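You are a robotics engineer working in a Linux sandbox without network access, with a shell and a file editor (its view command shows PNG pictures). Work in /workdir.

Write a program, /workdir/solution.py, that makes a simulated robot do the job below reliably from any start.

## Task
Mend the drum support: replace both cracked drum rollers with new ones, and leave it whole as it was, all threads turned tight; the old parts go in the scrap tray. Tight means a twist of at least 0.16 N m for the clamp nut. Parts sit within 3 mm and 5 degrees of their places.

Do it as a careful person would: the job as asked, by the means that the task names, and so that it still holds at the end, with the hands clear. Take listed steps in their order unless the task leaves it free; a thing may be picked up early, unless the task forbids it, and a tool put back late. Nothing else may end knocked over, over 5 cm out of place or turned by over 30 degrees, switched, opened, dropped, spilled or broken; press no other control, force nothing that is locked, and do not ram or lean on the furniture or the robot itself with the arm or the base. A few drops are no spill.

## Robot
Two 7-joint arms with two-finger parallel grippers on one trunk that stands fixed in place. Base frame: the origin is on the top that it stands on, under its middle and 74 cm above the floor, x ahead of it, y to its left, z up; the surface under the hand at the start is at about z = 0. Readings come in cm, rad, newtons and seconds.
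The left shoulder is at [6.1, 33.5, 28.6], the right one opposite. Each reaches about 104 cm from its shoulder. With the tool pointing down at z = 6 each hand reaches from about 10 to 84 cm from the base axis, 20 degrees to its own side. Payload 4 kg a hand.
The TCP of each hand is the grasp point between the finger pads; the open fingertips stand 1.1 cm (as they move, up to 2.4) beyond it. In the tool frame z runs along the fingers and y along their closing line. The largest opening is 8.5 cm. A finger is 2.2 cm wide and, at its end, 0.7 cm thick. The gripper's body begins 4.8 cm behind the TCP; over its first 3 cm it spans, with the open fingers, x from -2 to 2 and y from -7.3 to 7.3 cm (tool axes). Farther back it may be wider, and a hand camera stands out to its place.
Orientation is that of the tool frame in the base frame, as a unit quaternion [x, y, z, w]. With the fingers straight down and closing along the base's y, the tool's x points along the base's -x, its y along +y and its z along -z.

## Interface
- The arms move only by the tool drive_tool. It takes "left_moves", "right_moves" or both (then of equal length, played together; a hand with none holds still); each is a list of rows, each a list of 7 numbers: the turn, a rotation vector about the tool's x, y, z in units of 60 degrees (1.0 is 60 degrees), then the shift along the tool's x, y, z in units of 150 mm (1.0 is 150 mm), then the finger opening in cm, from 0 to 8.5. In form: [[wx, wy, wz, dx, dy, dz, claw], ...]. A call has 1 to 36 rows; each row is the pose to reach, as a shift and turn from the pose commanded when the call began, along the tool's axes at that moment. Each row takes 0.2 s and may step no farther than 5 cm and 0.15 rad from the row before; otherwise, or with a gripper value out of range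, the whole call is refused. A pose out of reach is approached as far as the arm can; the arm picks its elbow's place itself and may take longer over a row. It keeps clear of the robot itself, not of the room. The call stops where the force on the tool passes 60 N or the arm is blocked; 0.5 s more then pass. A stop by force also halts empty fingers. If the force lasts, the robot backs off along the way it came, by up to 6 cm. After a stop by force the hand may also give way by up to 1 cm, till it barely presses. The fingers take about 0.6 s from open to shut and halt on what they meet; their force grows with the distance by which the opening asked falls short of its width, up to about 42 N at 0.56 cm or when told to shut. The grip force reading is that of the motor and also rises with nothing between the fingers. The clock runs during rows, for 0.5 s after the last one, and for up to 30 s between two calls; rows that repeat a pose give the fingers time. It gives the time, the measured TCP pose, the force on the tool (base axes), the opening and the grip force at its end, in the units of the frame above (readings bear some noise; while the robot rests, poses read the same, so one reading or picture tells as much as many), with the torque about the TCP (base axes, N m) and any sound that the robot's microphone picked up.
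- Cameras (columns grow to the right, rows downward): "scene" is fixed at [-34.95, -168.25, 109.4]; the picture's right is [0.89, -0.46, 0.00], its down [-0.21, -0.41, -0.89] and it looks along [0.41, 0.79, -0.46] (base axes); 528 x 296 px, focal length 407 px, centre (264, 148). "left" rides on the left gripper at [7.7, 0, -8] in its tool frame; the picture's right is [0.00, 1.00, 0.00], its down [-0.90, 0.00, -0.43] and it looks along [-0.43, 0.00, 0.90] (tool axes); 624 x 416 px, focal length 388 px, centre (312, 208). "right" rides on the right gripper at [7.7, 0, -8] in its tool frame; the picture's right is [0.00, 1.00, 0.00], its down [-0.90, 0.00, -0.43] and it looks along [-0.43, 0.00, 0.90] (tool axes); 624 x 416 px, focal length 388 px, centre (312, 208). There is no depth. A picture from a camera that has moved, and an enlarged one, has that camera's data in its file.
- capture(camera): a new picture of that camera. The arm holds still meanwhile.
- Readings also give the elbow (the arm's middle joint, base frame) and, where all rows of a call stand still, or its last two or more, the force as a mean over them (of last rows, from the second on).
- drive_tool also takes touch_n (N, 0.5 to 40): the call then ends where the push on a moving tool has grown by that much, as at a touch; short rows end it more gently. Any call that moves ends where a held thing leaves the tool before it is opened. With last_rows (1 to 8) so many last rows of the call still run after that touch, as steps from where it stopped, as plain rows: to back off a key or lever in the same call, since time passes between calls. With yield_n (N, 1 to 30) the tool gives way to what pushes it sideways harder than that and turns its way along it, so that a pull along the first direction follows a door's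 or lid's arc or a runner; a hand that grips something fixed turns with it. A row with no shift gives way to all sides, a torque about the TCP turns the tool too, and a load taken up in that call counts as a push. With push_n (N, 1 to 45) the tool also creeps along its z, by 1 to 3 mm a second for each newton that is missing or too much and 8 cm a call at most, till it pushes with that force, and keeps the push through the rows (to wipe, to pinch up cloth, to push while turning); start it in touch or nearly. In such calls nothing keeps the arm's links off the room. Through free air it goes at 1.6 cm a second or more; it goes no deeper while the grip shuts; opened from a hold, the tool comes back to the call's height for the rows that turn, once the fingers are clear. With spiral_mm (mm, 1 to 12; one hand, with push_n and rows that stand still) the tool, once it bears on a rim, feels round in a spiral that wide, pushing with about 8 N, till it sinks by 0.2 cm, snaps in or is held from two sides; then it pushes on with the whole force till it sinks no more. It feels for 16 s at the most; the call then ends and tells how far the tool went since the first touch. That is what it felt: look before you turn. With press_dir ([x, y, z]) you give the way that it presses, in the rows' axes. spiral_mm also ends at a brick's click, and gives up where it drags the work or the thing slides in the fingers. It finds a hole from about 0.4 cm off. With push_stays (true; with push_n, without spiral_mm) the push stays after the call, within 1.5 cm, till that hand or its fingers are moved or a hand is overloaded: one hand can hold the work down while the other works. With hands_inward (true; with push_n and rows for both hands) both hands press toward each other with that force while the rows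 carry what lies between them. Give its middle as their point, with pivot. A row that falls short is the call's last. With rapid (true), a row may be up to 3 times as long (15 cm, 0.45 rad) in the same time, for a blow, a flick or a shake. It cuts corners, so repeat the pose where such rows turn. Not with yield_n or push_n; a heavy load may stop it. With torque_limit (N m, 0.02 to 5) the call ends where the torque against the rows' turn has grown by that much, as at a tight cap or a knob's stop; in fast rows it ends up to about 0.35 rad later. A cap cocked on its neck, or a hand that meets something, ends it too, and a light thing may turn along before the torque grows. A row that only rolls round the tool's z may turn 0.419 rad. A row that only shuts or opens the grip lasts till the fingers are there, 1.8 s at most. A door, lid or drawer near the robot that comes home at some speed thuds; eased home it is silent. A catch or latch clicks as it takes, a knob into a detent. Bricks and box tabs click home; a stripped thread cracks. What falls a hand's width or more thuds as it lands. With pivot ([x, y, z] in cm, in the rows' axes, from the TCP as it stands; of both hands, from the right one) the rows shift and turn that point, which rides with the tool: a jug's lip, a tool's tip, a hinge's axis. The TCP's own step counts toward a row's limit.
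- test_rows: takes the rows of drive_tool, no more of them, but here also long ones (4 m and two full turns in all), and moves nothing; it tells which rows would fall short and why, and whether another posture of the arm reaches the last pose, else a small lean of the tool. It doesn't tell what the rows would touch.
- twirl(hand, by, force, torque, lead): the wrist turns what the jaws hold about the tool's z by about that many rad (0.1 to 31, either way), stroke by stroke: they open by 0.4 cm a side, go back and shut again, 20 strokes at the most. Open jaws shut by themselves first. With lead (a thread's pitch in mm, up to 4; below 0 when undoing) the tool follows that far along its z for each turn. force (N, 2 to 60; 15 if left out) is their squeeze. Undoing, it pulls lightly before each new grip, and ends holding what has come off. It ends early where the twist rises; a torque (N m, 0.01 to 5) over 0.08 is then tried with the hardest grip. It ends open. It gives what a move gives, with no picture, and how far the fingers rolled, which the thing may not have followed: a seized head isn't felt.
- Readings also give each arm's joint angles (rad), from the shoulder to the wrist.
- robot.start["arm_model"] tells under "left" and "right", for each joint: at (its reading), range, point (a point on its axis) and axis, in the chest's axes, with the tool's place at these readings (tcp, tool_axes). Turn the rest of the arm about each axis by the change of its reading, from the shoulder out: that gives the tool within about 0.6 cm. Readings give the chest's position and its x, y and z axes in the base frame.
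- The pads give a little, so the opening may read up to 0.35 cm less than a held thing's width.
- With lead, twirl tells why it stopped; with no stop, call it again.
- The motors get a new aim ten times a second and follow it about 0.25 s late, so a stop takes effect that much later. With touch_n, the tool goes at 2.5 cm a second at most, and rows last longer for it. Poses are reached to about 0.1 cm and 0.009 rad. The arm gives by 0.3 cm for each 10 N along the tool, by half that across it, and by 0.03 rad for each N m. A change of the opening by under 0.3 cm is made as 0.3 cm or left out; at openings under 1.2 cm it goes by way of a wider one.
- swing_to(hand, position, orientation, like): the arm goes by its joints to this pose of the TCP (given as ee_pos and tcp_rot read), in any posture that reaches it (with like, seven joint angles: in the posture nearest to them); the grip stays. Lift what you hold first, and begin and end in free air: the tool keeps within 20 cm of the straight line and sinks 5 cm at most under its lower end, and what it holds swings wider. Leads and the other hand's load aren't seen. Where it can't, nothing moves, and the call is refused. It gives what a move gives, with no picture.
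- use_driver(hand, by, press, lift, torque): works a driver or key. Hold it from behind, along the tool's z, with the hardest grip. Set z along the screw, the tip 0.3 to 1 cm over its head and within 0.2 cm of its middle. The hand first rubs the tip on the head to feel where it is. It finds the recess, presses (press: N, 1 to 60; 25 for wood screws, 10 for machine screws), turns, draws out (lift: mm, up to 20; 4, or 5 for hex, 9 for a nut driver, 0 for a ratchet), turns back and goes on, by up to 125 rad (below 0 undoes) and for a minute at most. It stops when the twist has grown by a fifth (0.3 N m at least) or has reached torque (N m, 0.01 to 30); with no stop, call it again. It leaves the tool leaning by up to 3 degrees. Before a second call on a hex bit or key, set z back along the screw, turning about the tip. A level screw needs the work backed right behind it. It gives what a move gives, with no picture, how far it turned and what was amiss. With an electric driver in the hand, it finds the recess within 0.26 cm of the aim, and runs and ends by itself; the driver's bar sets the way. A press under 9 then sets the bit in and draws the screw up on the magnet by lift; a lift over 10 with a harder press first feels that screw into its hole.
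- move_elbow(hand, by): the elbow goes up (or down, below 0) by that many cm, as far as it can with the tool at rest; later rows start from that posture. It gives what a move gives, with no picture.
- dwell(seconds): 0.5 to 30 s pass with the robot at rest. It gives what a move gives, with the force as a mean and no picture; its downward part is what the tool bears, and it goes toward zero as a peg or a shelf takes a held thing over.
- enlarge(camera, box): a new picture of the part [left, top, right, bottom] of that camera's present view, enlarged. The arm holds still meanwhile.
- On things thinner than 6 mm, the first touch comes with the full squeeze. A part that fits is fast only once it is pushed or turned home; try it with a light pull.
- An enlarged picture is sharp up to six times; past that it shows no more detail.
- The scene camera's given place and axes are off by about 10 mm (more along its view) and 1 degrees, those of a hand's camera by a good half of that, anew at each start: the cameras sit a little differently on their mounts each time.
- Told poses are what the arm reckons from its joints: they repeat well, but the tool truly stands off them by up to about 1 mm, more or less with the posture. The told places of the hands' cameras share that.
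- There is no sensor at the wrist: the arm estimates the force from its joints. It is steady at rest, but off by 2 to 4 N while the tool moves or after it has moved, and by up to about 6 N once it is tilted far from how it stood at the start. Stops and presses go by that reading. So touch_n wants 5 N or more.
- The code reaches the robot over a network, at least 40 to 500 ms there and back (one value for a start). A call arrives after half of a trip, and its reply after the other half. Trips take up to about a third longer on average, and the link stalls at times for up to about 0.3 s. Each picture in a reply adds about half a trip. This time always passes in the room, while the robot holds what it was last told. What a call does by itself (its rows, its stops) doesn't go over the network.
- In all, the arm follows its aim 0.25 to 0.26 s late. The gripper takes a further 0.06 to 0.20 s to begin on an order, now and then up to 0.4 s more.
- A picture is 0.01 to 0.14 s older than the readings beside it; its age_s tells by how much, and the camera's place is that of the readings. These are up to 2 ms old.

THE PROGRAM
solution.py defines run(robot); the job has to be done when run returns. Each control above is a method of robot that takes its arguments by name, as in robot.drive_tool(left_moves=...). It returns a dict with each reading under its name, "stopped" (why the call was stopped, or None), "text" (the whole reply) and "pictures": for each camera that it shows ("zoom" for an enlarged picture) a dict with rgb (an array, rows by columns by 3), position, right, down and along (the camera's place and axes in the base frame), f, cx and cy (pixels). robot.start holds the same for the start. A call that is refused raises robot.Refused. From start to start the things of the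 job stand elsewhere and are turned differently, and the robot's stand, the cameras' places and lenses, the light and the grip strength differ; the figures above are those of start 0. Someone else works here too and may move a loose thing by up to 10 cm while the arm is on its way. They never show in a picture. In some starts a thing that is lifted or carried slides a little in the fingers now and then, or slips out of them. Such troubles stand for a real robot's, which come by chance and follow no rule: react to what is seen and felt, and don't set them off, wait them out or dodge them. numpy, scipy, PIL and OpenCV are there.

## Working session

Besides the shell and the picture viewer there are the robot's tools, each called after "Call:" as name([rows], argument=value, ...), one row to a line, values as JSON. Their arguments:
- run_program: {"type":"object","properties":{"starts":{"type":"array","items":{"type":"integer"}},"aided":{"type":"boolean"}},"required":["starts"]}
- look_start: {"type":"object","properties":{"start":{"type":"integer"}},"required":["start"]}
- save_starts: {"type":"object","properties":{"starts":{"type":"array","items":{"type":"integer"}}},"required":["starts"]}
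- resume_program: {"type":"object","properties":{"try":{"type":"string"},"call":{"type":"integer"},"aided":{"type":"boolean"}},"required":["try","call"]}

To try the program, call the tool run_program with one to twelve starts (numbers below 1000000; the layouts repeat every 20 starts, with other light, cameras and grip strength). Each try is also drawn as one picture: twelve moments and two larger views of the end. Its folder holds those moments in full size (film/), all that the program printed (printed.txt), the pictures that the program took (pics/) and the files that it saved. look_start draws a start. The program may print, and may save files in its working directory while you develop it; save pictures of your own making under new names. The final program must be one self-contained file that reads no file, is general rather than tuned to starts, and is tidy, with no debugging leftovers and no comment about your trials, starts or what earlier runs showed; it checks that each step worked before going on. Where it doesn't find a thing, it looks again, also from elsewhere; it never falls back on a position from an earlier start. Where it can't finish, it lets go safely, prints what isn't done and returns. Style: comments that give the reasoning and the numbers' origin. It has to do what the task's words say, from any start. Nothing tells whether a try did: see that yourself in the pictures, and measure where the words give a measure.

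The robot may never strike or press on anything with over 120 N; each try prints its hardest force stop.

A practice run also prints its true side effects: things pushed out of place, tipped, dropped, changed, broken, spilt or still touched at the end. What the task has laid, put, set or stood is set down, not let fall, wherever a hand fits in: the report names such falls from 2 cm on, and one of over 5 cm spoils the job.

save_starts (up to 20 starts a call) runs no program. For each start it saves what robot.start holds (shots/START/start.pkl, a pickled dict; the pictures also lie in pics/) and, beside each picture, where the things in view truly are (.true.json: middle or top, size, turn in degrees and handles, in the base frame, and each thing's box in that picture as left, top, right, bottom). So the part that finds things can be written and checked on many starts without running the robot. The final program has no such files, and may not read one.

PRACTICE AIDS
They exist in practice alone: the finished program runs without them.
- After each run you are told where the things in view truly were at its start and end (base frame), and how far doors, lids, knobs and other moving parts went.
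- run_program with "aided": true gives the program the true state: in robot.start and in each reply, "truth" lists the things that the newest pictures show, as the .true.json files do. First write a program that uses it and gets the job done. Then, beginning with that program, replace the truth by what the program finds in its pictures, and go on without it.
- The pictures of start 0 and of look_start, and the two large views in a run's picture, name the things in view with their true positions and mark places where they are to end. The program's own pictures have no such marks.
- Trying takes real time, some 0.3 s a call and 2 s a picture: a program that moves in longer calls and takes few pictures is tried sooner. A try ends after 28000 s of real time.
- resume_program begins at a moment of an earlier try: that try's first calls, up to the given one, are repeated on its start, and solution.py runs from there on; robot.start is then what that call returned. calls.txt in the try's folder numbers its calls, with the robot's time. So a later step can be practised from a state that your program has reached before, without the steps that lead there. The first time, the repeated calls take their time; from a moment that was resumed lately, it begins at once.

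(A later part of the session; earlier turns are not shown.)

```bash
cd /workdir; cat src/e_job.py; cat mk.sh mki.sh mkx.sh; cat src/z_inject.py
```

```text
# ----------------------------------------------------------------------------------------- the job

ASIDE, SCRAP, FIT = "aside", "scrap", "fit"
MOST_SLIDE = 0.6        # of a part's height: the pads overlap its side by that much
MOST_LEAN = 32          # the camera, lowered that far, is still 1 cm above the TCP
# Views of a stud for the calibration: height, turn, shift ahead and shift sideways.  The turns
# tell the camera's place from the stud's, and the heights and shifts its tilt from its place.
NEAR_VIEWS = ((22, 40, 0, 0), (16, 40, 0, 0), (16, 130, 0, 0), (16, 220, 0, 0), (16, 305, 0, 0),
              (20, 130, 0, 6), (20, 130, 0, -6), (20, 40, 5, 0), (17, 40, -4, 0))
FAR_VIEWS = ((16, 40, 0, 0), (16, 130, 0, 0), (16, 40, -5, 0))


def grip_point(kind, foot, yaw, lean=0.0):
    """Where the TCP goes to hold a part that has its foot here."""
    axes = tool_axes(yaw, lean)
    return (foot + kind.height / 2 * UP - (kind.grip - kind.height / 2) * axes[:, 2]
            + (BAR_OFFSET if kind is BAR else 0) * axes[:, 0])


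def level_lean(part, yaw, lean):
    """The lean that brings the part level, if it is gripped in this pose.  Either face may be up."""
    return nearest_turn(lean - part.tilt * round(np.cos(np.radians(yaw - part.heading))), 0, 180)


def hole_offset(kind, yaw):
    """From a part's middle to its hole; of the bar's two, to the one under the camera."""
    return (AXLE_U[0] if kind is BAR else 0) * level_vector(yaw)


class Job:
    def __init__(self, robot):
        self.robot = robot
        self.arms = [Arm(robot, "right"), Arm(robot, "left")]
        self.working = None     # the arm that is over the table; the other one is parked
        self.table = None
        self.doubts = []        # what may be amiss, though the job went on

    # ---- getting about

    def park(self, arm):
        """Up beside its own shoulder: clear of the work and of the other arm."""
        spot = np.array([29.0, arm.sign * 49.6, 38.0])
        if arm.part:        # up first, as far as it gets: the bar sticks far out
            with suppress(Stuck):
                self.route(arm, at_height(arm.aim, SURVEY_Z), arm.yaw, arm.lean)
        self.route(arm, spot, arm.yaw_at(spot, 40), 0.0)
        if arm.twisted:
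            arm.untwist()

    def travel(self, arm, target, yaw, lean=0.0):
        """Bring this arm to the target, or to the travel height above it."""
        if self.working not in (arm, None):
            self.park(self.working)
        self.working = arm
        target = at_height(target, max(target[2], TRAVEL_Z))
        with suppress(Stuck):
            self.route(arm, target, yaw, lean)
            if not arm.flipped:
                return
        if arm.twisted:
            self.park(arm)
        self.route(arm, target, yaw, lean)

    def route(self, arm, target, yaw, lean):
        """Low places near the leaflet are entered and left from the front, without turning."""
        def front_of(point):
            n = self.table.place(point)[1] if self.table else 0
            return point - n * self.table.n if n > 7 and point[2] < SURVEY_Z - 1 else None

        arm.rise()
        if norm(target - arm.aim) > 4 or abs(yaw - arm.yaw) > 20:
            if arm.twisted:
                arm.raise_elbow()
            if front_of(arm.aim) is not None:
                arm.go(front_of(arm.aim))
            if front_of(target) is not None:
                arm.go(front_of(target), yaw, lean)
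        arm.go(target, yaw, lean)

    def look_round(self, point, turns=(25, 80, 135, 190, 245, 300), back=0.0):
        """Views all round from high above the point, by the arm that reaches it best.
        With `back`, the hand stands off by that much and looks at the point from all sides."""
        arm = min(self.arms, key=lambda arm: arm.strain(at_height(point, SURVEY_Z)))
        arm.opening = 8.5
        for turn in turns:
            spot = at_height(point - back * level_vector(arm.yaw_at(point, turn)), SURVEY_Z)
            spot[0] = max(spot[0], 28.0)        # clear of the arms' columns
            while arm.strain(spot) > 0.95:
                spot = spot + at_height(arm.shoulder - spot, 0) * 0.05
            with suppress(Trouble):             # a view from as far as the arm got serves too
                self.travel(arm, spot, arm.yaw_at(spot, turn))
            yield arm.look()

    # ---- finding things

    def find_support(self):
        """Roughly, as the cameras aren't calibrated yet.  The hands stay above the leaflet."""
        def views():
            yield from first
            for spot in ((35, -12), (35, 12), (55, -20), (55, 20)):
                yield from self.look_round(np.array([*spot, 0.0]), (25, 115, 205, 295))

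        first = [View(arm, self.robot.start["pictures"][arm.side]) for arm in self.arms]
        for arm in self.arms:
            arm.go(at_height(arm.aim, max(arm.aim[2], SURVEY_Z)))
            self.park(arm)
        studs = next(filter(None, map(find_studs, views())), None)
        if studs is None:
            raise Trouble("the support is not to be seen")
        self.table = Table(studs)

    def calibrate(self, arm):
        """Fit the camera's mounting and the studs' places to views of the studs' tips.

        Each arm keeps its own figures, so its own errors cancel when it goes to what it saw."""
        rough = np.array([self.table.point(u, 0, TIP_Z) for u in AXLE_U])
        arm.studs, sightings = rough, []

        def misses(x):
            tips = [at_height(xy, TIP_Z) for xy in x[6:].reshape(2, 2)]
            return np.array([(view.pixels(tips[axle], x[:6]) - pixel) * scale
                             for view, axle, pixel, scale in sightings])

        def solve():
            # A sighting is good to 0.3 mm; the mounting is off by about 7 mm and 0.01 rad.
            start = np.r_[np.zeros(6), rough[:, :2].ravel()]
            spread = np.r_[[0.7] * 3, [0.01] * 3, [3.0] * 4]
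            x = least_squares(lambda x: np.r_[misses(x).ravel() / 0.03, (x - start) / spread],
                              start, loss="soft_l1", f_scale=2.0, x_scale=spread).x
            arm.mount = x[:6]
            arm.studs = np.array([at_height(xy, TIP_Z) for xy in x[6:].reshape(2, 2)])
            return np.linalg.norm(misses(x), axis=1)

        near = int(np.argmin([arm.strain(stud) for stud in rough]))
        for axle, poses in ((near, NEAR_VIEWS), (1 - near, FAR_VIEWS)):
            for z, turn, ahead, sideways in poses:
                stud = arm.studs[axle]
                yaw = arm.yaw_at(stud, turn)
                tcp = at_height(stud, z) + ahead * level_vector(yaw) + sideways * level_vector(yaw + 90)
                if arm.strain(tcp) > 1:
                    continue
                self.travel(arm, tcp, yaw)
                view = arm.look(stud, 4.5)
                for nut in find_round(view, NUT, at_height(stud, NUT.seat), 3.0)[:1]:
                    tip, _ = fit_rims(view, at_height(nut, TIP_Z), STUD_RIMS, 1.0)
                    sightings.append((view, axle, view.pixels(tip), norm(tip - view.eye()) / view.focal))
                    solve()
        if len(sightings) < 5 or (solve() < 0.1).sum() < 5:
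            raise Trouble(f"the {arm.side} camera could not be calibrated")

        # A touch of the shut fingers on the tip ties the arm's heights to the support's.
        stud, fingertip = arm.studs[near], hand_boxes(0)[0, 1, 2]
        arm.opening = 0.0
        self.travel(arm, stud, arm.yaw_at(stud, 40))
        if not arm.feel(stud + (fingertip - 2) * UP):
            raise Trouble("the stud is not where it was seen")
        arm.table = arm.position[2] - TIP_Z - fingertip
        arm.aim = arm.aim - arm.table * UP
        arm.rise()
        arm.set_fingers(8.5)
        solve()

    def survey(self):
        """Calibrate both hands, map the table, and find the tray and the new rollers."""
        views = []
        for arm, u in zip(self.arms, (-18, 22)):
            views += self.look_round(self.table.point(u, -3))
            self.calibrate(arm)
            self.table = Table(arm.studs)
        table = self.table
        further = [(0, -18), (40, 0), (0, 8), (-35, -10), (30, -22)]
        while True:
            table.map_out(views)
            table.tray, table.tray_heading, share = find_slab(views, "red", TRAY_SIZE, table.origin, 55)
            rollers = self.new_rollers(views)
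            if share > 0.7 and len(rollers) == 2:
                break
            if not further:
                raise Trouble("the scrap tray or a new roller is not to be seen")
            views += self.look_round(table.point(*further.pop(0)))

        table.parts = [Part(kind, axle, table.point(u, 0, kind.seat), True)
                       for kind in (NUT, SPACER, OLD_ROLLER) for axle, u in enumerate(AXLE_U)]
        table.parts.append(Part(BAR, None, table.point(0, 0, BAR.seat), True, heading_of(table.u)))
        table.parts += [Part(NEW_ROLLER, axle, at, False)
                        for axle, at in enumerate(sorted(rollers, key=table.place))]

    def new_rollers(self, views):
        """The two blue hubs that most views agree on.  Those printed on the leaflet lie above
        the table, so no two views put them at the same place."""
        seen = [at for view in views for at in find_round(view, NEW_ROLLER, at_height(view.tcp, 0), 50)]
        rollers = []
        while seen and len(rollers) < 2:
            group = max(([b for b in seen if norm(a - b) < 1.5] for a in seen), key=len)
            middle = np.median(group, 0)
            if len(group) > 1 and self.table.leaflet[self.table.cell(middle)] < 5:
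                rollers.append(middle)
            seen = [at for at in seen if norm(at - middle) > 4]
        return rollers

    def sight(self, view, part, span):
        """Look in this view for a part that lies loose.  Notes where it is, if it shows."""
        kind, around = part.kind, part.at
        if kind is BAR:
            size = (BAR_LENGTH, 2 * BAR.radius, BAR.height)
            middle, heading, share = find_slab([view], "orange", size, around, span)
            if share < 0.6:
                return False
            holes = [fit_rims(view, middle + u * level_vector(heading) + BAR.height * UP, BAR.rims)[0]
                     for u in AXLE_U]
            if abs(norm(holes[1] - holes[0]) - np.ptp(AXLE_U)) < 0.3:
                middle, heading = np.mean(holes, 0) - BAR.height * UP, heading_of(holes[1] - holes[0])
            part.at, part.heading = middle, nearest_turn(heading, part.heading, 180)
            return True
        for at in sorted(find_round(view, kind, around, span), key=lambda at: norm(at - around)):
            if not self.table.twin_at(part, at):
                top, clarity = fit_rims(view, at + kind.height * UP, kind.rims)
                if clarity > CLEAR:
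                    part.at = top - kind.height * UP
                    return True
        return False

    def make_out(self, part, point):
        """Look at the point from all sides.  Returns the middle, tilt and heading of the part,
        if it shows near there in whatever pose, or else None."""
        kind, table = part.kind, self.table
        views = list(self.look_round(point, back=10))
        places = [place for place in cross_rays(views, kind, at_height(point, 3), 25)
                  if table.leaflet[table.cell(place)] < 5]
        if kind is BAR:
            for a, b in itertools.permutations(places, 2):
                if abs(norm(b - a) - BAR_LENGTH) < 1.5 and (b - a) @ level_vector(part.heading) >= 0:
                    dip = np.degrees(np.arcsin((a - b)[2] / norm(a - b)))
                    return (a + b) / 2, dip if abs(dip) > 4 else 0.0, heading_of(b - a)
            return None
        places = [place for place in places if not table.twin_at(part, place)][:6]
        fits = [fit_outline([view for view in views if view.shows(place[None])[0]] or views, kind, place)
                for place in places]
        best = max(fits, key=lambda fit: fit[0], default=(0,))
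        return best[1:] if best[0] > 0.38 else None      # parts score 0.43 to 0.8, look-alikes 0.3

    def search(self, part):
        """Find a part that is not where it was: round that place, then all over the table.
        It may lie on its side, on top of something, or back on its axle."""
        kind, table = part.kind, self.table
        others = [table.point(u, n) for u, n in ((0, -18), (-27, -12), (27, -12), (0, 3), (32, 10), (-30, 10))]
        for point in (part.at, *others):
            pose = self.make_out(part, point)
            if pose and norm((pose[0] - point)[:2]) > 8:    # seen from one side only, so far
                pose = self.make_out(part, pose[0])
            if pose:
                break
        else:
            raise Trouble(f"the {kind.name} is not to be seen")
        middle, part.tilt, part.heading = pose
        part.at = middle - kind.height / 2 * UP
        seat = self.seat(self.working, part)
        part.fitted = not part.tilt and norm((part.at - seat)[:2]) < 0.7
        # Heights are seen to 0.4 only, so a part that is near a known surface lies on that.
        rest = seat[2] if part.fitted else table.floor(middle)
        rest += kind.radius - kind.height / 2 if part.tilt == 90 else 0
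        if abs(part.at[2] - rest) < 0.6:
            part.at = at_height(part.at, rest)

    # ---- choosing how to hold a part

    def seat(self, arm, part):
        """Where the part's foot belongs on the support."""
        studs = arm.studs if part.kind is BAR else arm.studs[[part.axle]]
        return at_height(studs.mean(0), part.kind.seat)

    def grips(self, arm, part, foot, heading, leans=(0,), opening=None):
        """The hand's poses that hold the part at this place, as (cost, TCP, yaw, lean).

        The cost grows as the arm nears the end of its reach and the hand nears other things."""
        kind = part.kind
        points = self.table.obstacles(but=part)
        apart = np.linalg.norm((points - foot)[:, :2], axis=1)
        points = points[(points[:, 2] > foot[2] + 0.2) & (apart > kind.radius) & (apart < 22)]
        if kind is BAR or part.tilt:
            yaws = [nearest_turn(heading + end, arm.yaw_at(foot, 170)) for end in (0, 180)]
        else:
            yaws = [arm.yaw_at(foot, turn) for turn in range(25, 320, 10)]
        for lean, yaw in itertools.product(leans, yaws):
            tcp = grip_point(kind, foot, yaw, lean)
            strain, turn = arm.strain(tcp, yaw, lean), arm.turn_at(foot, yaw)
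            if strain <= 1 and TURNS[0] <= turn <= TURNS[1]:
                gap = clearance(points, tcp, yaw, lean, opening or kind.opening)
                crowding = 6 * max(0, 1.0 - gap) + 0.2 * max(0, 2.5 - gap)
                askew = abs(level_lean(part, yaw, lean)) / 40
                yield strain + crowding + askew + abs(turn - 45) / 2000, tcp, yaw, lean

    def destination(self, arm, part, goal):
        return self.seat(arm, part) if goal == FIT else self.table.tray
< truncated lines 295-419 >
...  # Then down onto the thick axle, as the washer may hang askew on its shoulder.
            dip = [pose(z) for z in (10.2, 10.2, 9, 8, 7, 6.5, 6.5)]
            if arm.play([pose(9.3), pose(8.6, side), *rub, pose(10, side), *dip]):
                arm.adopt_pose()
        self.doubts.append("a thrust washer was not to be seen on its seat")

    def unscrew(self, nut):
        """Turn the nut off its stud and lift it.  One that rests loose on the start of its
        thread jams when it is turned further back, but comes off with a light pull."""
        loose = nut.at[2] > THREAD_START - 0.4
        for _ in range(3):
            arm, tcp = self.approach(nut, ASIDE)
            if arm.feel(tcp) and arm.position[2] > tcp[2] + 0.3:
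                continue
            if loose:
                arm.set_fingers(0.0)
                if not arm.drive(tcp + 1.2 * UP, step=0.2, touch_n=2 * TOUCH):
                    return self.lift(arm, nut, arm.position - NUT.grip * UP)
                arm.release()
                arm.go(tcp)
            for _ in range(5):      # a call makes 2.5 turns at most
                outcome = arm.twirl(by=-20, lead=-PITCH, force=40)
                if "come off" in outcome:
                    arm.opening = 0.0
                    return self.lift(arm, nut, arm.position - NUT.grip * UP)
                if "too hard" in outcome:
                    break
            loose = True
        raise Trouble("a clamp nut does not come off")

    def set_down(self, arm, foot, yaw, lean):
        """Lower the held part till it stands, and let go.  Not if it meets something higher up
        than a slide in the fingers would explain.  One that lay on its side comes down on its
        edge, well past the point of tipping flat."""
        part, askew = arm.part, np.radians(abs(lean - arm.level))
        radius, height = part.kind.radius, part.kind.height
        middle = foot + (height / 2 * np.cos(askew) + radius * np.sin(askew)) * UP
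        tcp = middle - tool_axes(yaw, lean) @ arm.hold
        self.travel(arm, tcp, yaw, lean)
        stands = arm.feel(tcp - 0.8 * UP) and arm.position[2] < tcp[2] + max(0.9, MOST_SLIDE * height)
        if stands:
            part.at = at_height(arm.position + arm.axes @ arm.hold, foot[2])
            part.heading = arm.yaw + arm.spin
            arm.release()
        arm.rise()
        return stands

    def set_aside(self, arm, part, goal):
        """Lay the part on a bare spot, from which the arm that suits its goal can take it."""
        table = self.table
        onward = FIT if goal == ASIDE else goal
        taker = min(self.arms, key=lambda other: self.goal_strain(other, part, onward))
        u = 0 if part.kind is BAR else AXLE_U[part.axle]
        wish = table.point(2 * u, -14) if goal == ASIDE else table.point(u, -18)

        def strain(spot):
            return max(hand.strain(spot + part.kind.grip * UP) for hand in (arm, taker))

        for _ in range(6):
            spot = table.free_spot(part, wish, strain)
            with suppress(Stuck):
                if self.set_down(arm, spot, *self.best_pose(arm, spot, heading_of(table.u))):
                    return
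            table.bare[table.cell(disc(spot, 2.0))] = False
        raise Trouble(f"the {part.kind.name} could not be set down")

    def watch_tray(self, arm):
        """A view from right above the tray, which may have been moved.  Notes where it stands."""
        table = self.table
        for attempt in range(6):
            sides = sorted((nearest_turn(table.tray_heading + side, arm.yaw_at(table.tray, 170))
                            for side in (90, -90)), key=lambda yaw: abs(yaw - arm.yaw_at(table.tray, 100)))
            self.travel(arm, table.tray, sides[attempt // 2 % 2])
            view, before = arm.look(), table.tray
            middle, heading, share = find_slab([view], "red", TRAY_SIZE, before, 14)
            if share > 0.15:
                table.tray, table.tray_heading = middle, heading
            if share > 0.25 and norm(middle - before) < 1.0:
                return view
        raise Trouble("the scrap tray is not to be seen")

    def scrapped(self, view):
        """The old rollers that this view shows inside the tray."""
        table = self.table
        return [at for at in find_round(view, OLD_ROLLER, at_height(table.tray, TRAY_FLOOR), 9)
                if table.in_tray(at)]

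    def scrap(self, arm, part):
        """Stand the roller in the emptier end of the tray.  Returns whether it is seen there."""
        table = self.table
        others = [other for other in table.parts
                  if other.kind is OLD_ROLLER and other is not part and not other.fitted]
        for _ in range(4):
            view = self.watch_tray(arm)

            def redness(end):
                points = disc(end + 1.5 * UP, 2.5)
                return (view.colour("red", points) & view.shows(points)).sum() / max(view.shows(points).sum(), 1)

            taken, free = sorted((at_height(table.tray, TRAY_FLOOR) + end * level_vector(table.tray_heading)
                                  for end in (-4.2, 4.2)), key=redness)
            for other in others:
                other.at = taken
            if self.set_down(arm, free, *self.best_pose(arm, free, opening=7.3)):
                arm.opening = 8.5
                return len(self.scrapped(self.watch_tray(arm))) > len(others) or table.in_tray(part.at)
        raise Trouble("the cracked roller could not be set down in the tray")

    def hole_in_hand(self, arm):
        """From the TCP to the top of the held part's hole.

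        The part may have slid, sideways or down.  The slanting view shows both as a shift, and
        the size of its circles tells which.  The bar's hole is seen from straight above."""
        kind = arm.part.kind
        top = arm.position + arm.axes @ arm.hold + kind.height / 2 * UP + hole_offset(kind, arm.yaw)
        view = arm.look(top, max(kind.radius, 1.8) + 0.5)
        seen, clarity = fit_rims(view, top, kind.rims, 1.0)
        if kind is not BAR and (norm(seen - top) > 0.2 or clarity < CLEAR):
            seen, clarity = max((fit_rims(view, top - slide * UP, kind.rims)
                                 for slide in np.arange(-0.5, MOST_SLIDE * kind.height, 0.05)),
                                key=lambda fit: fit[1])
        if clarity < CLEAR:
            return top - arm.position
        arm.hold = arm.hold + (seen - top) @ arm.axes
        return seen - arm.position

    def fit(self, arm, part):
        """Lower the part over its stud, and let go only once it is down on its seat.
        Returns whether it is in place."""
        kind, foot = part.kind, self.seat(arm, part)
        yaw, _ = self.best_pose(arm, foot, heading_of(arm.studs[1] - arm.studs[0]))
        rest = THREAD_START if kind is NUT else kind.seat
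        hole = at_height(foot + hole_offset(kind, yaw), rest + kind.height)
        self.travel(arm, foot - tool_axes(yaw) @ arm.hold, yaw)
        for _ in range(2):
            tcp = hole - self.hole_in_hand(arm)
            bottom = tcp[2]
            self.travel(arm, tcp, yaw)
            # The hole has under 1 mm of play, the arm lands within 1 mm: it may catch on the
            # stud's tip or on the axle's shoulder.  Then a push helps, or feeling round for the way.
            for groping in ({}, {"spiral_mm": 4}, {"spiral_mm": 4}, {"spiral_mm": 4}):
                touched = arm.feel(tcp - 0.8 * UP)
                if arm.position[2] > bottom + 0.45:
                    arm.drive(arm.aim, rest=2, push_n=10, **groping)
                    tcp = at_height(arm.aim, bottom)
                if touched and arm.position[2] < bottom + 0.45:
                    arm.release()
                    part.at, part.fitted, part.heading = foot, True, yaw + arm.spin
                    if kind is NUT:
                        return self.tighten(arm, part)
                    arm.rise()
                    return True
            arm.rise()
        return False

    def tighten(self, arm, nut):
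        """Run the nut down from the start of its thread till the twist rises to TIGHT.
        Returns whether it is then down on the bar, too."""
        stud = arm.studs[nut.axle]
        arm.go(at_height(stud, THREAD_START + NUT.grip + 0.1), arm.yaw_at(stud, 40))
        tight = any("torque asked" in arm.twirl(by=16, lead=PITCH, force=20, torque=TIGHT)
                    for _ in range(4))      # 2.5 turns each
        arm.opening = 8.5
        arm.rise()
        if tight and abs(self.proud(arm, nut)) < 0.3:
            return True
        self.search(nut)
        return False

    def proud(self, arm, part):
        """How far the part's top stands above where it belongs.  On its axle it can't move
        sideways, so a shift in the slanting view is a matter of height."""
        top = self.seat(arm, part) + part.kind.height * UP
        view = arm.look(top, part.kind.radius + 2)
        ray = top - view.eye()
        seen, _ = fit_rims(view, top, part.kind.rims, 1.0)
        return -ray[2] * ((seen - top)[:2] @ ray[:2]) / (ray[:2] @ ray[:2])

    def bring(self, part, goal):
        """Take the part to its goal.  If the hand can't get it there as it holds it, the part is
        set down and gripped afresh."""
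        for _ in range(8):
            try:
                screwed = part.kind is NUT and part.fitted
                arm = self.unscrew(part) if screwed else self.pick(part, goal)
                if goal != ASIDE and not arm.level and self.goal_strain(arm, part, goal) <= 1:
                    if (self.fit if goal == FIT else self.scrap)(arm, part):
                        return
                if arm.part:
                    self.set_aside(arm, part, goal)
                    if goal == ASIDE:
                        return
            except Slipped as slip:
                print(f"{slip}; looking for it")
                arm = self.working
                arm.set_fingers(8.5)
                # One that was still round its stud can only have slid back down.
                foot = arm.position + arm.axes @ arm.hold - part.kind.height / 2 * UP
                seat = self.seat(arm, part)
                part.fitted = norm((foot - seat)[:2]) < 0.7 and foot[2] < TIP_Z + 0.5
                part.at, part.heading = seat if part.fitted else at_height(foot, 0), arm.yaw + arm.spin
                if not part.fitted or part.kind is NUT:
                    self.search(part)
        raise Trouble(f"the {part.kind.name} does not get to its place")

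    # ---- the whole

    def look_over(self):
        """From high above: the bar and both nuts are on, and both old rollers are in the tray."""
        table, arm = self.table, self.arms[0]
        spot = table.point(-14, -8, SURVEY_Z)
        arm.opening = 8.5
        self.travel(arm, spot, nearest_turn(heading_of(table.n), arm.yaw_at(spot, 150)))
        whole = binned = False
        for view in itertools.chain([arm.look()], self.look_round(spot)):
            whole = whole or find_studs(view) is not None
            binned = binned or len(self.scrapped(view)) == 2
            if whole and binned:
                return
        raise Trouble("an old roller is not in the tray" if whole else "the support is not whole")

    def steps(self):
        """The job as (what, how), in order."""
        def handle(kind, axle, goal):
            return lambda: self.bring(
                next(p for p in self.table.parts if p.kind is kind and p.axle == axle), goal)

        steps = [("find the support", self.find_support), ("survey the table", self.survey)]
        for verb, kind, goal in (
                ("take off", NUT, ASIDE), ("take off", BAR, ASIDE), ("take off", SPACER, ASIDE),
                ("scrap", OLD_ROLLER, SCRAP), ("fit", NEW_ROLLER, FIT), ("refit", SPACER, FIT),
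                ("refit", BAR, FIT), ("refit and tighten", NUT, FIT)):
            for axle, side in [(None, "")] if kind is BAR else [(0, "right "), (1, "left ")]:
                steps.append((f"{verb} the {side}{kind.name}", handle(kind, axle, goal)))
        return steps + [("look the work over", self.look_over)]

    def withdraw(self):
        """Set down what a hand still holds, and take the hands clear."""
        arm = self.working
        if arm and arm.part:
            self.set_aside(arm, arm.part, ASIDE)
        if arm:
            self.park(arm)


def run(robot):
    job = Job(robot)
    steps = job.steps()
    try:
        while steps:
            steps[0][1]()
            steps.pop(0)
    except (Trouble, robot.Refused) as trouble:
        print(f"Stopped: {trouble}.  Not done: {'; '.join(what for what, _ in steps)}.")
        try:
            job.withdraw()
        except (Trouble, robot.Refused) as trouble:
            print(f"The hands could not be taken clear: {trouble}.")
    else:
        print("Both rollers are replaced, the nuts are tight and the old rollers are in the tray.")
    for doubt in job.doubts:
        print(f"Not sure to be whole: {doubt}.")
#!/bin/sh
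cd /workdir; cat src/[a-e]_*.py > main.py
if [ "$1" = final ]; then cp main.py solution.py; else cat main.py src/z_dev.py > solution.py; fi
python -m py_compile solution.py && wc -l main.py
#!/bin/sh
# dev build with drops injected
cd /workdir; cat src/[a-e]_*.py > main.py; cat main.py src/z_inject.py src/z_dev.py > solution.py; python -m py_compile solution.py
#!/bin/sh
# experiment build: main + state restore + given experiment (defines run) + tracing
cd /workdir; cat src/[a-e]_*.py > main.py; cat main.py src/y_state.py $1 src/z_dev.py > solution.py; python -m py_compile solution.py

# ======================= development only: let parts fall, to exercise the recovery
import random as _rd
_INJ = dict(n=0, plan=None, armed=False)
_lift0, _drive0 = Job.lift, Arm.drive
def _lift(self, arm, part, foot):
    if _INJ['plan'] is None:
        seed = int(abs(self.robot.start['left_force'][0]) * 1e3 + self.robot.start['pictures']['left']['rgb'].sum())
        _INJ['rng'] = r = _rd.Random(seed)
        _INJ['plan'] = {k: r.choice([3, 3.5, 4, 4.5, 5]) for k in r.sample(range(15), 4)}
    _INJ['armed'] = _INJ['plan'].get(_INJ['n']); _INJ['n'] += 1
    return _lift0(self, arm, part, foot)
def _drive(self, target, *a, **k):
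    h = _INJ['armed']
    if h and self.part:
        _INJ['armed'] = False
        print('inject', self.part.kind.name, self.part.axle, 'from z', round(self.aim[2], 1), 'at', h)
        _log('INJECT', self.part.kind.name, h)
        w = min(self.width + 0.9, 8.5); n = int(h / 0.9)
        rows = [[0, 0, 0, *(self.aim_axes.T @ (UP * 0.9 * (i + 1)) / 15), 0.0 if i < n else w] for i in range(n + 3)]
        self.reply = self.robot.drive_tool(**{self.side + '_moves': np.array(rows).tolist()})
        self.adopt_pose(); self.opening = 0.0
        return _drive0(self, self.aim, rest=3)
    return _drive0(self, target, *a, **k)
Job.lift, Arm.drive = _lift, _drive
```

```bash
cd /workdir; sed -n 290,425p src/e_job.py; cat cut.sh lg.sh; ls runs | tail -20
```

```text
                askew = abs(level_lean(part, yaw, lean)) / 40
                yield strain + crowding + askew + abs(turn - 45) / 2000, tcp, yaw, lean

    def destination(self, arm, part, goal):
        return self.seat(arm, part) if goal == FIT else self.table.tray

    def goal_strain(self, arm, part, goal):
        if goal == ASIDE:
            return 0.0
        spare = 0.2 if goal == SCRAP else 0.0       # for the two ends of the tray
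        return arm.strain(self.destination(arm, part, goal) + part.kind.grip * UP) + spare

    def foot_of(self, arm, part):
        return at_height(self.seat(arm, part), part.at[2]) if part.fitted else part.at

    def plan_pick(self, part, goal):
        """The best arm and pose.  One that can't go on to the goal costs a second handling."""
        # Leaning gets round obstacles and reaches farther, but only a roller is tall enough.
        leans = (0,)
        if part.tilt or part.kind.height > 2 and not part.fitted:
            leans = range(-MOST_LEAN, MOST_LEAN + 1, 8)
        options = []
        for arm in self.arms:
            heading = heading_of(arm.studs[1] - arm.studs[0]) if part.fitted else part.heading
            onward = self.goal_strain(arm, part, goal)
            for cost, tcp, yaw, lean in self.grips(arm, part, self.foot_of(arm, part), heading, leans):
                direct = onward <= 1 and level_lean(part, yaw, lean) == 0
                if part.kind is BAR and goal == FIT:    # it goes back with its ends as they were
                    turn = arm.turn_at(self.table.origin, yaw + heading_of(self.table.u) - heading)
                    direct = direct and TURNS[0] + 2 <= turn <= TURNS[1] - 2
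                options.append((cost + (onward if direct else 2.5), arm, tcp, yaw, lean))
        if not options:
            raise Trouble(f"neither hand reaches the {part.kind.name}")
        return min(options, key=lambda option: option[0])[1:]

    def best_pose(self, arm, foot, heading=0.0, opening=None):
        """The yaw and the lean for putting the held part here, as level as the hand can."""
        lean = float(np.clip(arm.level, -MOST_LEAN, MOST_LEAN))
        options = list(self.grips(arm, arm.part, foot, heading, (lean,), opening))
        if not options:
            raise Trouble(f"the {arm.side} hand does not reach {np.round(foot, 1)}")

        def cost(option):       # the bar keeps its ends as they were, if the wrist allows
            swapped = abs(nearest_turn(option[2] + arm.spin - heading, 0)) > 90
            return option[0] + 2 * (swapped and arm.part.kind is BAR)

        return min(options, key=cost)[2:]

    # ---- handling

    def approach(self, part, goal):
        """Bring a hand over the part.  Returns the arm and the TCP for the grip, or None if the
        part turns out to lie elsewhere."""
        arm, tcp, yaw, lean = self.plan_pick(part, goal)
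        if part.flat:
            before = part.at
            if part.kind is BAR:    # seen from its side, both of its holes show
                sides = (nearest_turn(part.heading + side, arm.yaw_at(before, 170)) for side in (90, -90))
                self.travel(arm, before, min(sides, key=lambda side: abs(side - yaw)))
            else:
                self.travel(arm, tcp, yaw, lean)
            if not self.sight(arm.look(), part, 13):
                self.search(part)
            if norm(part.at - before) > 1.5 or not part.flat:
                return None
            if part.kind is BAR:
                yaw = nearest_turn(part.heading, yaw, 180)
            tcp = grip_point(part.kind, part.at, yaw, lean)
        arm.opening = part.kind.opening
        self.travel(arm, tcp, yaw, lean)
        return arm, tcp

    def lies_ready(self, arm, part, tcp):
        """A last look, with the fingertips 0.8 above a loose part's top.  It may have been moved
        while the hand came down, and a finger that lands on its edge would flip it."""
        if arm.feel(tcp + 2.1 * UP):
            return False
        top = part.at + part.kind.height * UP + hole_offset(part.kind, arm.yaw)
        return fit_rims(arm.look(), top, part.kind.rims)[1] > CLEAR

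    def pick(self, part, goal):
        """Take the part and lift it."""
        kind, doubts = part.kind, 0
        for _ in range(8):
            arm, tcp = self.approach(part, goal) or (None, None)
            if arm is None:
                continue
            # If it keeps showing from above but not from close by, it is too dark there.
            if not part.flat or doubts > 2 or self.lies_ready(arm, part, tcp):
                arm.feel(tcp)
                if arm.position[2] < tcp[2] + 0.3:
                    arm.set_fingers(0.0)
                    if abs(arm.width - 2 * kind.radius) < 0.4:
                        return self.lift(arm, part, self.foot_of(arm, part))
                    arm.set_fingers(kind.opening)
            arm.rise()
            doubts += 1
            if not part.flat or doubts > 1:
                self.search(part)
        raise Trouble(f"the {kind.name} could not be gripped")

    def lift(self, arm, part, foot):
        """The fingers have centred the part between them; note how it sits, and go up."""
        middle = foot + part.kind.height / 2 * UP
        arm.part, arm.hold = part, (middle - arm.position) @ arm.axes * (1, 0, 1)
        arm.level, arm.spin = level_lean(part, arm.yaw, arm.lean), part.heading - arm.yaw
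        if part.fitted and part.kind is OLD_ROLLER:
            self.leave_washer(arm, foot)
        part.fitted, part.tilt = False, 0.0
        arm.rise()
        return arm

    def leave_washer(self, arm, seat):
        """The thin washer can cling to the roller's hub.  So it is looked for on its seat while
        the roller is still round the stud, and stripped off there, where it can only slide back."""
        near_half = seat + 0.95 * CIRCLE[CIRCLE @ level_vector(arm.yaw) < 0]

        def pose(z, side=0, press=0.0):
            """With the roller's foot at this height, swung toward one finger and pressed on."""
            axes = tool_axes(arm.yaw) @ Rotation.from_euler("x", -7 * side, degrees=True).as_matrix()
            foot = at_height(seat, z) + press * side * level_vector(arm.yaw + 90)
            return foot - OLD_ROLLER.grip * axes[:, 2], axes

        for side in (0, *(1, -1) * 10):
            arm.drive(pose(TIP_Z - 0.7)[0], step=1.0)
            if arm.look().colour("brass", near_half).mean() > 0.5:
                return
            # Aslant, only the washer rubs up the thin stud; 2 cm of give press it with 23 N.
            rub = [pose(z, side, 2.0) for z in np.arange(8.6, 10.9, 0.1) if side]
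            # Then down onto the thick axle, as the washer may hang askew on its shoulder.
            dip = [pose(z) for z in (10.2, 10.2, 9, 8, 7, 6.5, 6.5)]
            if arm.play([pose(9.3), pose(8.6, side), *rub, pose(10, side), *dip]):
                arm.adopt_pose()
        self.doubts.append("a thrust washer was not to be seen on its seat")

    def unscrew(self, nut):
#!/bin/sh
# cut.sh RUN FROM-PATTERN [n lines] [width]
sed -n "/$2/,\$p" runs/$1/log.txt | grep -v "= fit_rims" | sed 's/{.touch_n.: 6.0} /T /; s/ J \[[^]]*\]//; s/hand out of reach, approached as far as the arm can//' | head -${3:-60} | cut -c1-${4:-190}
#!/bin/sh
# compact view of a run's log
sed 's/ J \[[^]]*\]//; s/{.touch_n.: 6.0} /T /' runs/$1*/log.txt | grep -v "drive .  t .*w [0-9.]* $" | grep -v "> park" | cut -c1-${2:-200}
034_start24
035_start24
036_start24
037_start24
038_start24
039_start24
040_start24
041_start42
042_start24
042_start27
042_start28
042_start33
042_start39
042_start42
042_start47
042_start50
042_start52
042_start53
042_start57
042_start59
```

```bash
cd /workdir; cat runs/042_start47/printed.txt | head -60; grep -n "INJECT\|slip\|search\|make_out" runs/042_start47/log.txt | cut -c1-220 | tail -40
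```

```text
inject clamp nut 1 from z 13.4 at 3
the clamp nut slipped out of the fingers; looking for it
inject cracked roller 0 from z 6.6 at 4
the cracked roller slipped out of the fingers; looking for it
inject cracked roller 0 from z 6.6 at 4.5
the cracked roller slipped out of the fingers; looking for it
inject spacer 1 from z 2.6 at 5
the spacer slipped out of the fingers; looking for it
the spacer slipped out of the fingers; looking for it
Stopped: the spacer could not be gripped.  Not done: refit the left spacer; refit the tie bar; refit and tighten the right clamp nut; refit and tighten the left clamp nut; look the work over.
177:  INJECT clamp nut 3
180: < unscrew RAISED Slipped('the clamp nut slipped out of the fingers')
182: > search  clamp nut1@[28.36, 21.15, 0.0]
203:  = make_out  clamp nut1@[28.36, 21.15, 0.0] [28.36, 21.15, 0.0] -> ([28.39, 21.31, 11.0],0,0)
282:   INJECT cracked roller 4
285:  < leave_washer RAISED Slipped('the cracked roller slipped out of the fingers')
286: < pick RAISED Slipped('the cracked roller slipped out of the fingers')
295:   INJECT cracked roller 4.5
298:  < leave_washer RAISED Slipped('the cracked roller slipped out of the fingers')
299: < pick RAISED Slipped('the cracked roller slipped out of the fingers')
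454:  INJECT spacer 5
457: < pick RAISED Slipped('the spacer slipped out of the fingers')
459: > search  spacer1@[21.55, 10.35, 0.0]
481:  = make_out  spacer1@[21.55, 10.35, 0.0] [21.55, 10.35, 0.0] -> ([21.99, 10.19, 1.6],0,0)
500: < pick RAISED Slipped('the spacer slipped out of the fingers')
502: > search  spacer1@[21.72, 10.13, 0.0]
532:  = make_out  spacer1@[21.72, 10.13, 0.0] [21.72, 10.13, 0.0] -> ([21.72, 10.04, 1.6],0,0)
568:  > search  spacer1@[26.26, 2.11, 0.9]
595:   = make_out  spacer1@[26.26, 2.11, 0.9] [26.26, 2.11, 0.9] -> ([26.47, 2.61, 1.75],0,0)
608:  > search  spacer1@[26.47, 2.61, 1.05]
630:   = make_out  spacer1@[26.47, 2.61, 1.05] [26.47, 2.61, 1.05] -> ([26.5, 2.65, 1.6],0,0)
645:  > search  spacer1@[26.14, 2.66, 0.9]
679:   = make_out  spacer1@[26.14, 2.66, 0.9] [26.14, 2.66, 0.9] -> ([26.67, 2.42, 1.6],0,0)
694:  > search  spacer1@[26.37, 2.38, 0.9]
720:   = make_out  spacer1@[26.37, 2.38, 0.9] [26.37, 2.38, 0.9] -> ([27.04, 1.95, 1.75],0,0)
731:  > search  spacer1@[27.04, 1.95, 1.05]
755:   = make_out  spacer1@[27.04, 1.95, 1.05] [27.04, 1.95, 1.05] -> ([27.04, 1.95, 1.75],0,0)
766:  > search  spacer1@[27.04, 1.95, 1.05]
799:   = make_out  spacer1@[27.04, 1.95, 1.05] [27.04, 1.95, 1.05] -> ([27.0, 2.04, 1.75],0,0)
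```

```bash
cd /workdir; cat runs/042_start59/printed.txt | head -60; grep -n "INJECT\|slip\|search\|make_out" runs/042_start59/log.txt | cut -c1-220 | tail -40; ls runs/042_start59
```

```text
inject spacer 1 from z 9.4 at 4
the spacer slipped out of the fingers; looking for it
inject spacer 1 from z 9.4 at 4
the spacer slipped out of the fingers; looking for it
inject spacer 0 from z 2.6 at 5
the spacer slipped out of the fingers; looking for it
Stopped: the spacer is not to be seen.  Not done: refit the right spacer; refit the left spacer; refit the tie bar; refit and tighten the right clamp nut; refit and tighten the left clamp nut; look the work over.
214:  INJECT spacer 4
217: < pick RAISED Slipped('the spacer slipped out of the fingers')
219: > search  spacer1@[59.91, 9.99, 0.0]
238:  = make_out  spacer1@[59.91, 9.99, 0.0] [59.91, 9.99, 0.0] -> ([59.87, 10.07, 7.65],0,0)
247:  INJECT spacer 4
250: < pick RAISED Slipped('the spacer slipped out of the fingers')
252: > search  spacer1@[59.98, 10.07, 0.0]
271:  = make_out  spacer1@[59.98, 10.07, 0.0] [59.98, 10.07, 0.0] -> ([59.91, 10.05, 7.75],0,0)
421:  INJECT spacer 5
424: < pick RAISED Slipped('the spacer slipped out of the fingers')
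426: > search  spacer0@[43.09, -26.51, 0.0]
446:  = make_out  spacer0@[43.09, -26.51, 0.0] [43.09, -26.51, 0.0] -> None
469:  = make_out  spacer0@[43.09, -26.51, 0.0] [41.95, 0.04, 0.0] -> ([42.2, -23.46, 1.05],90,110)
491:  = make_out  spacer0@[43.09, -26.51, 0.0] [42.2, -23.46, 1.05] -> None
511:  = make_out  spacer0@[43.09, -26.51, 0.0] [47.92, -26.97, 0.0] -> None
539:  = make_out  spacer0@[43.09, -26.51, 0.0] [47.98, 27.03, 0.0] -> None
559:  = make_out  spacer0@[43.09, -26.51, 0.0] [62.95, 0.02, 0.0] -> ([59.91, 9.5, 9.4],0,0)
579:  = make_out  spacer0@[43.09, -26.51, 0.0] [59.91, 9.5, 9.4] -> ([60.28, 10.23, 9.3],0,0)
589:  > search  spacer0@[60.28, 10.23, 8.6]
608:   = make_out  spacer0@[60.28, 10.23, 8.6] [60.28, 10.23, 8.6] -> None
628:   = make_out  spacer0@[60.28, 10.23, 8.6] [41.95, 0.04, 0.0] -> ([42.22, -23.45, 1.05],90,110)
650:   = make_out  spacer0@[60.28, 10.23, 8.6] [42.22, -23.45, 1.05] -> None
672:   = make_out  spacer0@[60.28, 10.23, 8.6] [47.92, -26.97, 0.0] -> None
695:   = make_out  spacer0@[60.28, 10.23, 8.6] [47.98, 27.03, 0.0] -> None
715:   = make_out  spacer0@[60.28, 10.23, 8.6] [62.95, 0.02, 0.0] -> ([60.31, 10.37, 9.25],0,0)
735:   = make_out  spacer0@[60.28, 10.23, 8.6] [60.31, 10.37, 9.25] -> None
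755:   = make_out  spacer0@[60.28, 10.23, 8.6] [69.99, 32.01, 0.0] -> None
778:   = make_out  spacer0@[60.28, 10.23, 8.6] [69.92, -29.99, 0.0] -> None
779:  < search RAISED Trouble('the spacer is not to be seen')
calls.txt
film
film.png
log.pkl
log.txt
pics
printed.txt
solution.py
```

```bash
cd /workdir; cat sv.py last.py; sed -n 405,492p runs/042_start59/log.txt | sed 's/ J \[[^]]*\]//' | cut -c1-170
```

```text
import sys
from off import *
d=load(sys.argv[1]);ims=[]
for i in eval(sys.argv[2]):
    v=mkview(d['views'][i]);im=v.raw.copy();cv2.putText(im,str(i),(4,24),0,0.8,(0,255,255),2);ims.append(im)
    if len(sys.argv)>5: ims.append(lab(v))
tile(ims,int(sys.argv[3]),int(sys.argv[4]))
import glob,cv2,numpy as np,sys
n=int(sys.argv[2]); c=int(sys.argv[3]) if len(sys.argv)>3 else 2
fs=sorted(glob.glob(f'/workdir/runs/{sys.argv[1]}*/pics/*.png'))[-n:]
print(fs); w=1560//c
ims=[cv2.resize(cv2.imread(f),(w,w*2//3)) for f in fs]
while len(ims)%c: ims.append(ims[0]*0)
cv2.imwrite('/workdir/v/a.png',np.vstack([np.hstack(ims[i:i+c]) for i in range(0,len(ims),c)]))
  = plan_pick  spacer0@[43.1, -26.46, 0.0] fit -> (right,[43.1, -26.46, 2.65],-34.23,0)
  > park  left
   #268 drive l  t 1011.5 p [29.25, 49.58, 37.95] F [0.7, 1.1, 0.6] w 7.16 
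   #269 drive l  t 1013.1 p [28.98, 49.67, 38.15] F [0.6, 1.4, 0.0] w 7.16 
  #270 drive r  t 1016.3 p [43.24, -26.56, 16.14] F [-0.5, -0.7, 0.0] w 8.53 
  #271 V62
   = fit_rims V62 [43.25, -26.61, 1.4] -> ([43.1, -26.49, 1.4],1.34)
  = sight  V62 spacer0@[43.1, -26.49, 0.0] 13 -> True
  #272 drive r  t 1018.6 p [43.32, -26.5, 16.12] F [-1.1, -1.0, 0.6] w 4.48 
  #273 drive r  t 1019.5 p [43.11, -26.46, 15.95] F [0.3, -1.3, 1.1] w 4.48 
   #274 drive r {'touch_n': 6.0} t 1026.7 p [43.1, -26.52, 4.71] F [-1.0, -0.8, 1.0] w 4.48 
   #275 V63 spacer[43.1, -26.6, 0.7]t0
   = fit_rims V63 [43.1, -26.49, 1.4] -> ([43.12, -26.45, 1.4],1.38)
  = lies_ready  right spacer0@[43.1, -26.49, 0.0] [43.1, -26.49, 2.65] -> True
  #276 drive r {'touch_n': 6.0} t 1029.1 p [43.08, -26.43, 2.56] F [-0.6, -1.0, 1.5] w 4.48 
  #277 drive r  t 1030.7 p [43.1, -26.45, 2.57] F [-1.1, -1.9, 0.8] w 2.05 
  INJECT spacer 5
  #278 drive r  t 1033.0 p [43.06, -26.46, 9.84] F [-2.2, -0.7, 0.2] w 2.92 
  #279 drive r  t 1034.4 p [43.08, -26.45, 9.82] F [-1.4, -0.9, -0.3] w 0.0 
 < pick RAISED Slipped('the spacer slipped out of the fingers')
 #280 drive r  t 1035.7 p [43.09, -26.51, 9.77] F [-1.5, -0.2, 0.3] w 8.53 
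 > search  spacer0@[43.09, -26.51, 0.0]
   #281 drive r  t 1037.7 p [43.11, -26.49, 15.95] F [-0.4, -0.5, -0.6] w 8.53 
   #282 drive r  t 1039.7 p [33.55, -24.11, 34.04] F [1.1, -0.5, 0.2] w 8.53 
   #283 V64
   #284 drive r  t 1042.1 p [39.63, -17.3, 34.02] F [-2.3, -2.5, 1.1] w 8.53 
   #285 V65
   #286 drive r  t 1044.6 p [48.83, -18.36, 34.01] F [-0.9, -1.5, 2.5] w 8.53 
   #287 V66
   #288 drive r  t 1047.3 p [53.19, -26.53, 33.97] F [0.4, -0.5, -0.3] w 8.53 
   #289 V67
   #290 drive r  t 1050.2 p [49.04, -34.7, 33.93] F [-0.2, -0.8, 0.9] w 8.53 
   #291 V68
   #292 drive r  t 1052.8 p [39.88, -36.12, 33.97] F [-0.2, -0.5, -0.7] w 8.53 
   #293 V69
   = fit_outline (V64,V65,V66,V67,V68,V69) spacer [42.16, -23.44, 1.5] -> (0.37,[42.31, -23.44, 1.35],90,100)
   = fit_outline (V65,V67,V68,V69) spacer [21.68, -31.58, 0.25] -> (0.16,[21.53, -31.73, 0.1],90,90)
   = fit_outline (V65,V66,V67,V68,V69) spacer [19.46, -26.74, 2.25] -> (0.13,[19.91, -26.59, 2.7],90,70)
   = fit_outline (V64,V65,V66,V67,V68,V69) spacer [56.55, -13.45, 2.25] -> (0.20,[56.4, -13.75, 2.7],0,0)
   = fit_outline (V65,V67,V68,V69) spacer [22.59, -27.97, 6.25] -> (0.11,[22.29, -27.52, 6.7],90,140)
   = fit_outline (V65,V66,V67,V69) spacer [21.78, -20.73, 0.25] -> (0.12,[21.93, -20.88, 0.55],90,120)
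  = make_out  spacer0@[43.09, -26.51, 0.0] [43.09, -26.51, 0.0] -> None
   > park  right
    #294 drive r  t 1063.0 p [32.5, -45.49, 36.78] F [-0.7, 0.4, 1.0] w 8.53 
    #295 drive r  t 1065.5 p [29.11, -49.71, 37.96] F [-0.2, -0.2, 0.0] w 8.53 
   #296 drive l  t 1068.9 p [32.28, 3.16, 33.91] F [0.2, 2.4, 0.7] w 8.53 
   #297 V70
   #298 move_ l {'by': 30} t 1071.7 p [32.34, 3.24, 33.92] F [1.1, 1.3, 0.7] w 8.53 ['left hand out of reach, approached as far as the arm can: row 1']
   #299 drive l  t 1073.7 p [33.82, -5.97, 33.88] F [-0.5, 1.4, 2.2] w 8.53 
   #300 V71
   #301 drive l  t 1076.2 p [42.2, -9.93, 33.89] F [-1.4, 1.8, 1.3] w 8.53 
   #302 V72
   #303 drive l  t 1078.8 p [50.23, -5.38, 33.89] F [-0.9, 1.3, 0.5] w 8.53 
   #304 V73
   #305 drive l  t 1081.2 p [51.08, 3.83, 33.99] F [-0.1, 1.5, 1.1] w 8.53 
   #306 V74
   #307 drive l  t 1083.8 p [44.11, 9.84, 34.02] F [-0.3, 0.4, 1.2] w 8.53 
   #308 V75
   = fit_outline (V70,V71,V73,V74,V75) spacer [42.2, -23.61, 1.5] -> (0.38,[42.2, -23.46, 1.05],90,110)
   = fit_outline (V70,V71,V72,V74,V75) spacer [56.5, -13.57, 2.5] -> (0.21,[56.2, -13.12, 2.8],90,0)
   = fit_outline (V70,V71,V72,V73,V74,V75) spacer [56.1, -11.37, 2.0] -> (0.17,[56.4, -11.82, 2.45],0,0)
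   = fit_outline (V70,V71,V72,V73,V75) spacer [56.5, 13.53, 3.0] -> (0.24,[56.5, 13.53, 2.4],90,170)
   = fit_outline (V70,V71,V72,V74,V75) spacer [60.16, -14.36, 2.5] -> (0.13,[60.61, -14.21, 1.75],90,100)
   = fit_outline (V70,V71,V72,V73,V74,V75) spacer [54.36, -12.79, 5.0] -> (0.09,[54.51, -12.64, 5.0],0,0)
  = make_out  spacer0@[43.09, -26.51, 0.0] [41.95, 0.04, 0.0] -> ([42.2, -23.46, 1.05],90,110)
   > park  left
    #309 drive l  t 1093.8 p [31.98, 41.61, 37.33] F [0.1, 0.7, 0.4] w 8.53 
    #310 drive l  t 1095.5 p [28.97, 49.67, 38.09] F [0.9, 1.6, 0.4] w 8.53 
   #311 drive r  t 1098.3 p [32.41, -21.86, 34.03] F [-2.2, -0.6, 1.2] w 8.53 
   #312 V76
   #313 drive r  t 1100.6 p [37.97, -14.53, 34.04] F [-1.4, -0.5, -0.1] w 8.53 
   #314 V77
   #315 drive r  t 1103.1 p [47.19, -14.85, 33.95] F [-0.6, 0.3, 0.6] w 8.53 
   #316 V78
   #317 drive r  t 1105.8 p [52.28, -22.6, 33.94] F [-0.4, 0.5, 1.6] w 8.53 
   #318 V79
   #319 drive r  t 1108.5 p [48.74, -31.2, 33.95] F [-0.5, 0.3, 0.3] w 8.53 
   #320 V80
   #321 drive r  t 1111.1 p [39.82, -33.25, 33.93] F [-0.1, 0.5, 1.1] w 8.53 
   #322 V81
   = fit_outline (V76,V77,V78,V79,V80,V81) spacer [42.23, -23.45, 1.75] -> (0.35,[42.23, -23.45, 1.45],90,100)
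   = fit_outline (V76,V77,V78,V79,V80,V81) spacer [56.64, -13.59, 2.0] -> (0.19,[56.49, -13.74, 2.45],0,0)
   = fit_outline (V77,V78,V79,V80,V81) spacer [22.36, -25.29, 1.0] -> (0.13,[22.36, -25.74, 1.3],90,0)
   = fit_outline (V76,V77,V78,V79,V80,V81) spacer [60.21, -13.75, 5.75] -> (0.13,[60.66, -14.2, 5.15],0,0)
   = fit_outline (V77,V79,V80,V81) spacer [21.94, -29.94, 0.25] -> (0.14,[21.94, -30.09, 0.25],90,80)
   = fit_outline (V77,V78,V79,V81) spacer [18.2, -21.86, 4.5] -> (0.12,[17.75, -21.71, 4.8],90,160)
  = make_out  spacer0@[43.09, -26.51, 0.0] [42.2, -23.46, 1.05] -> None
   #323 drive r  t 1121.1 p [39.07, -28.43, 33.95] F [-0.3, 0.3, 0.6] w 8.53 
```

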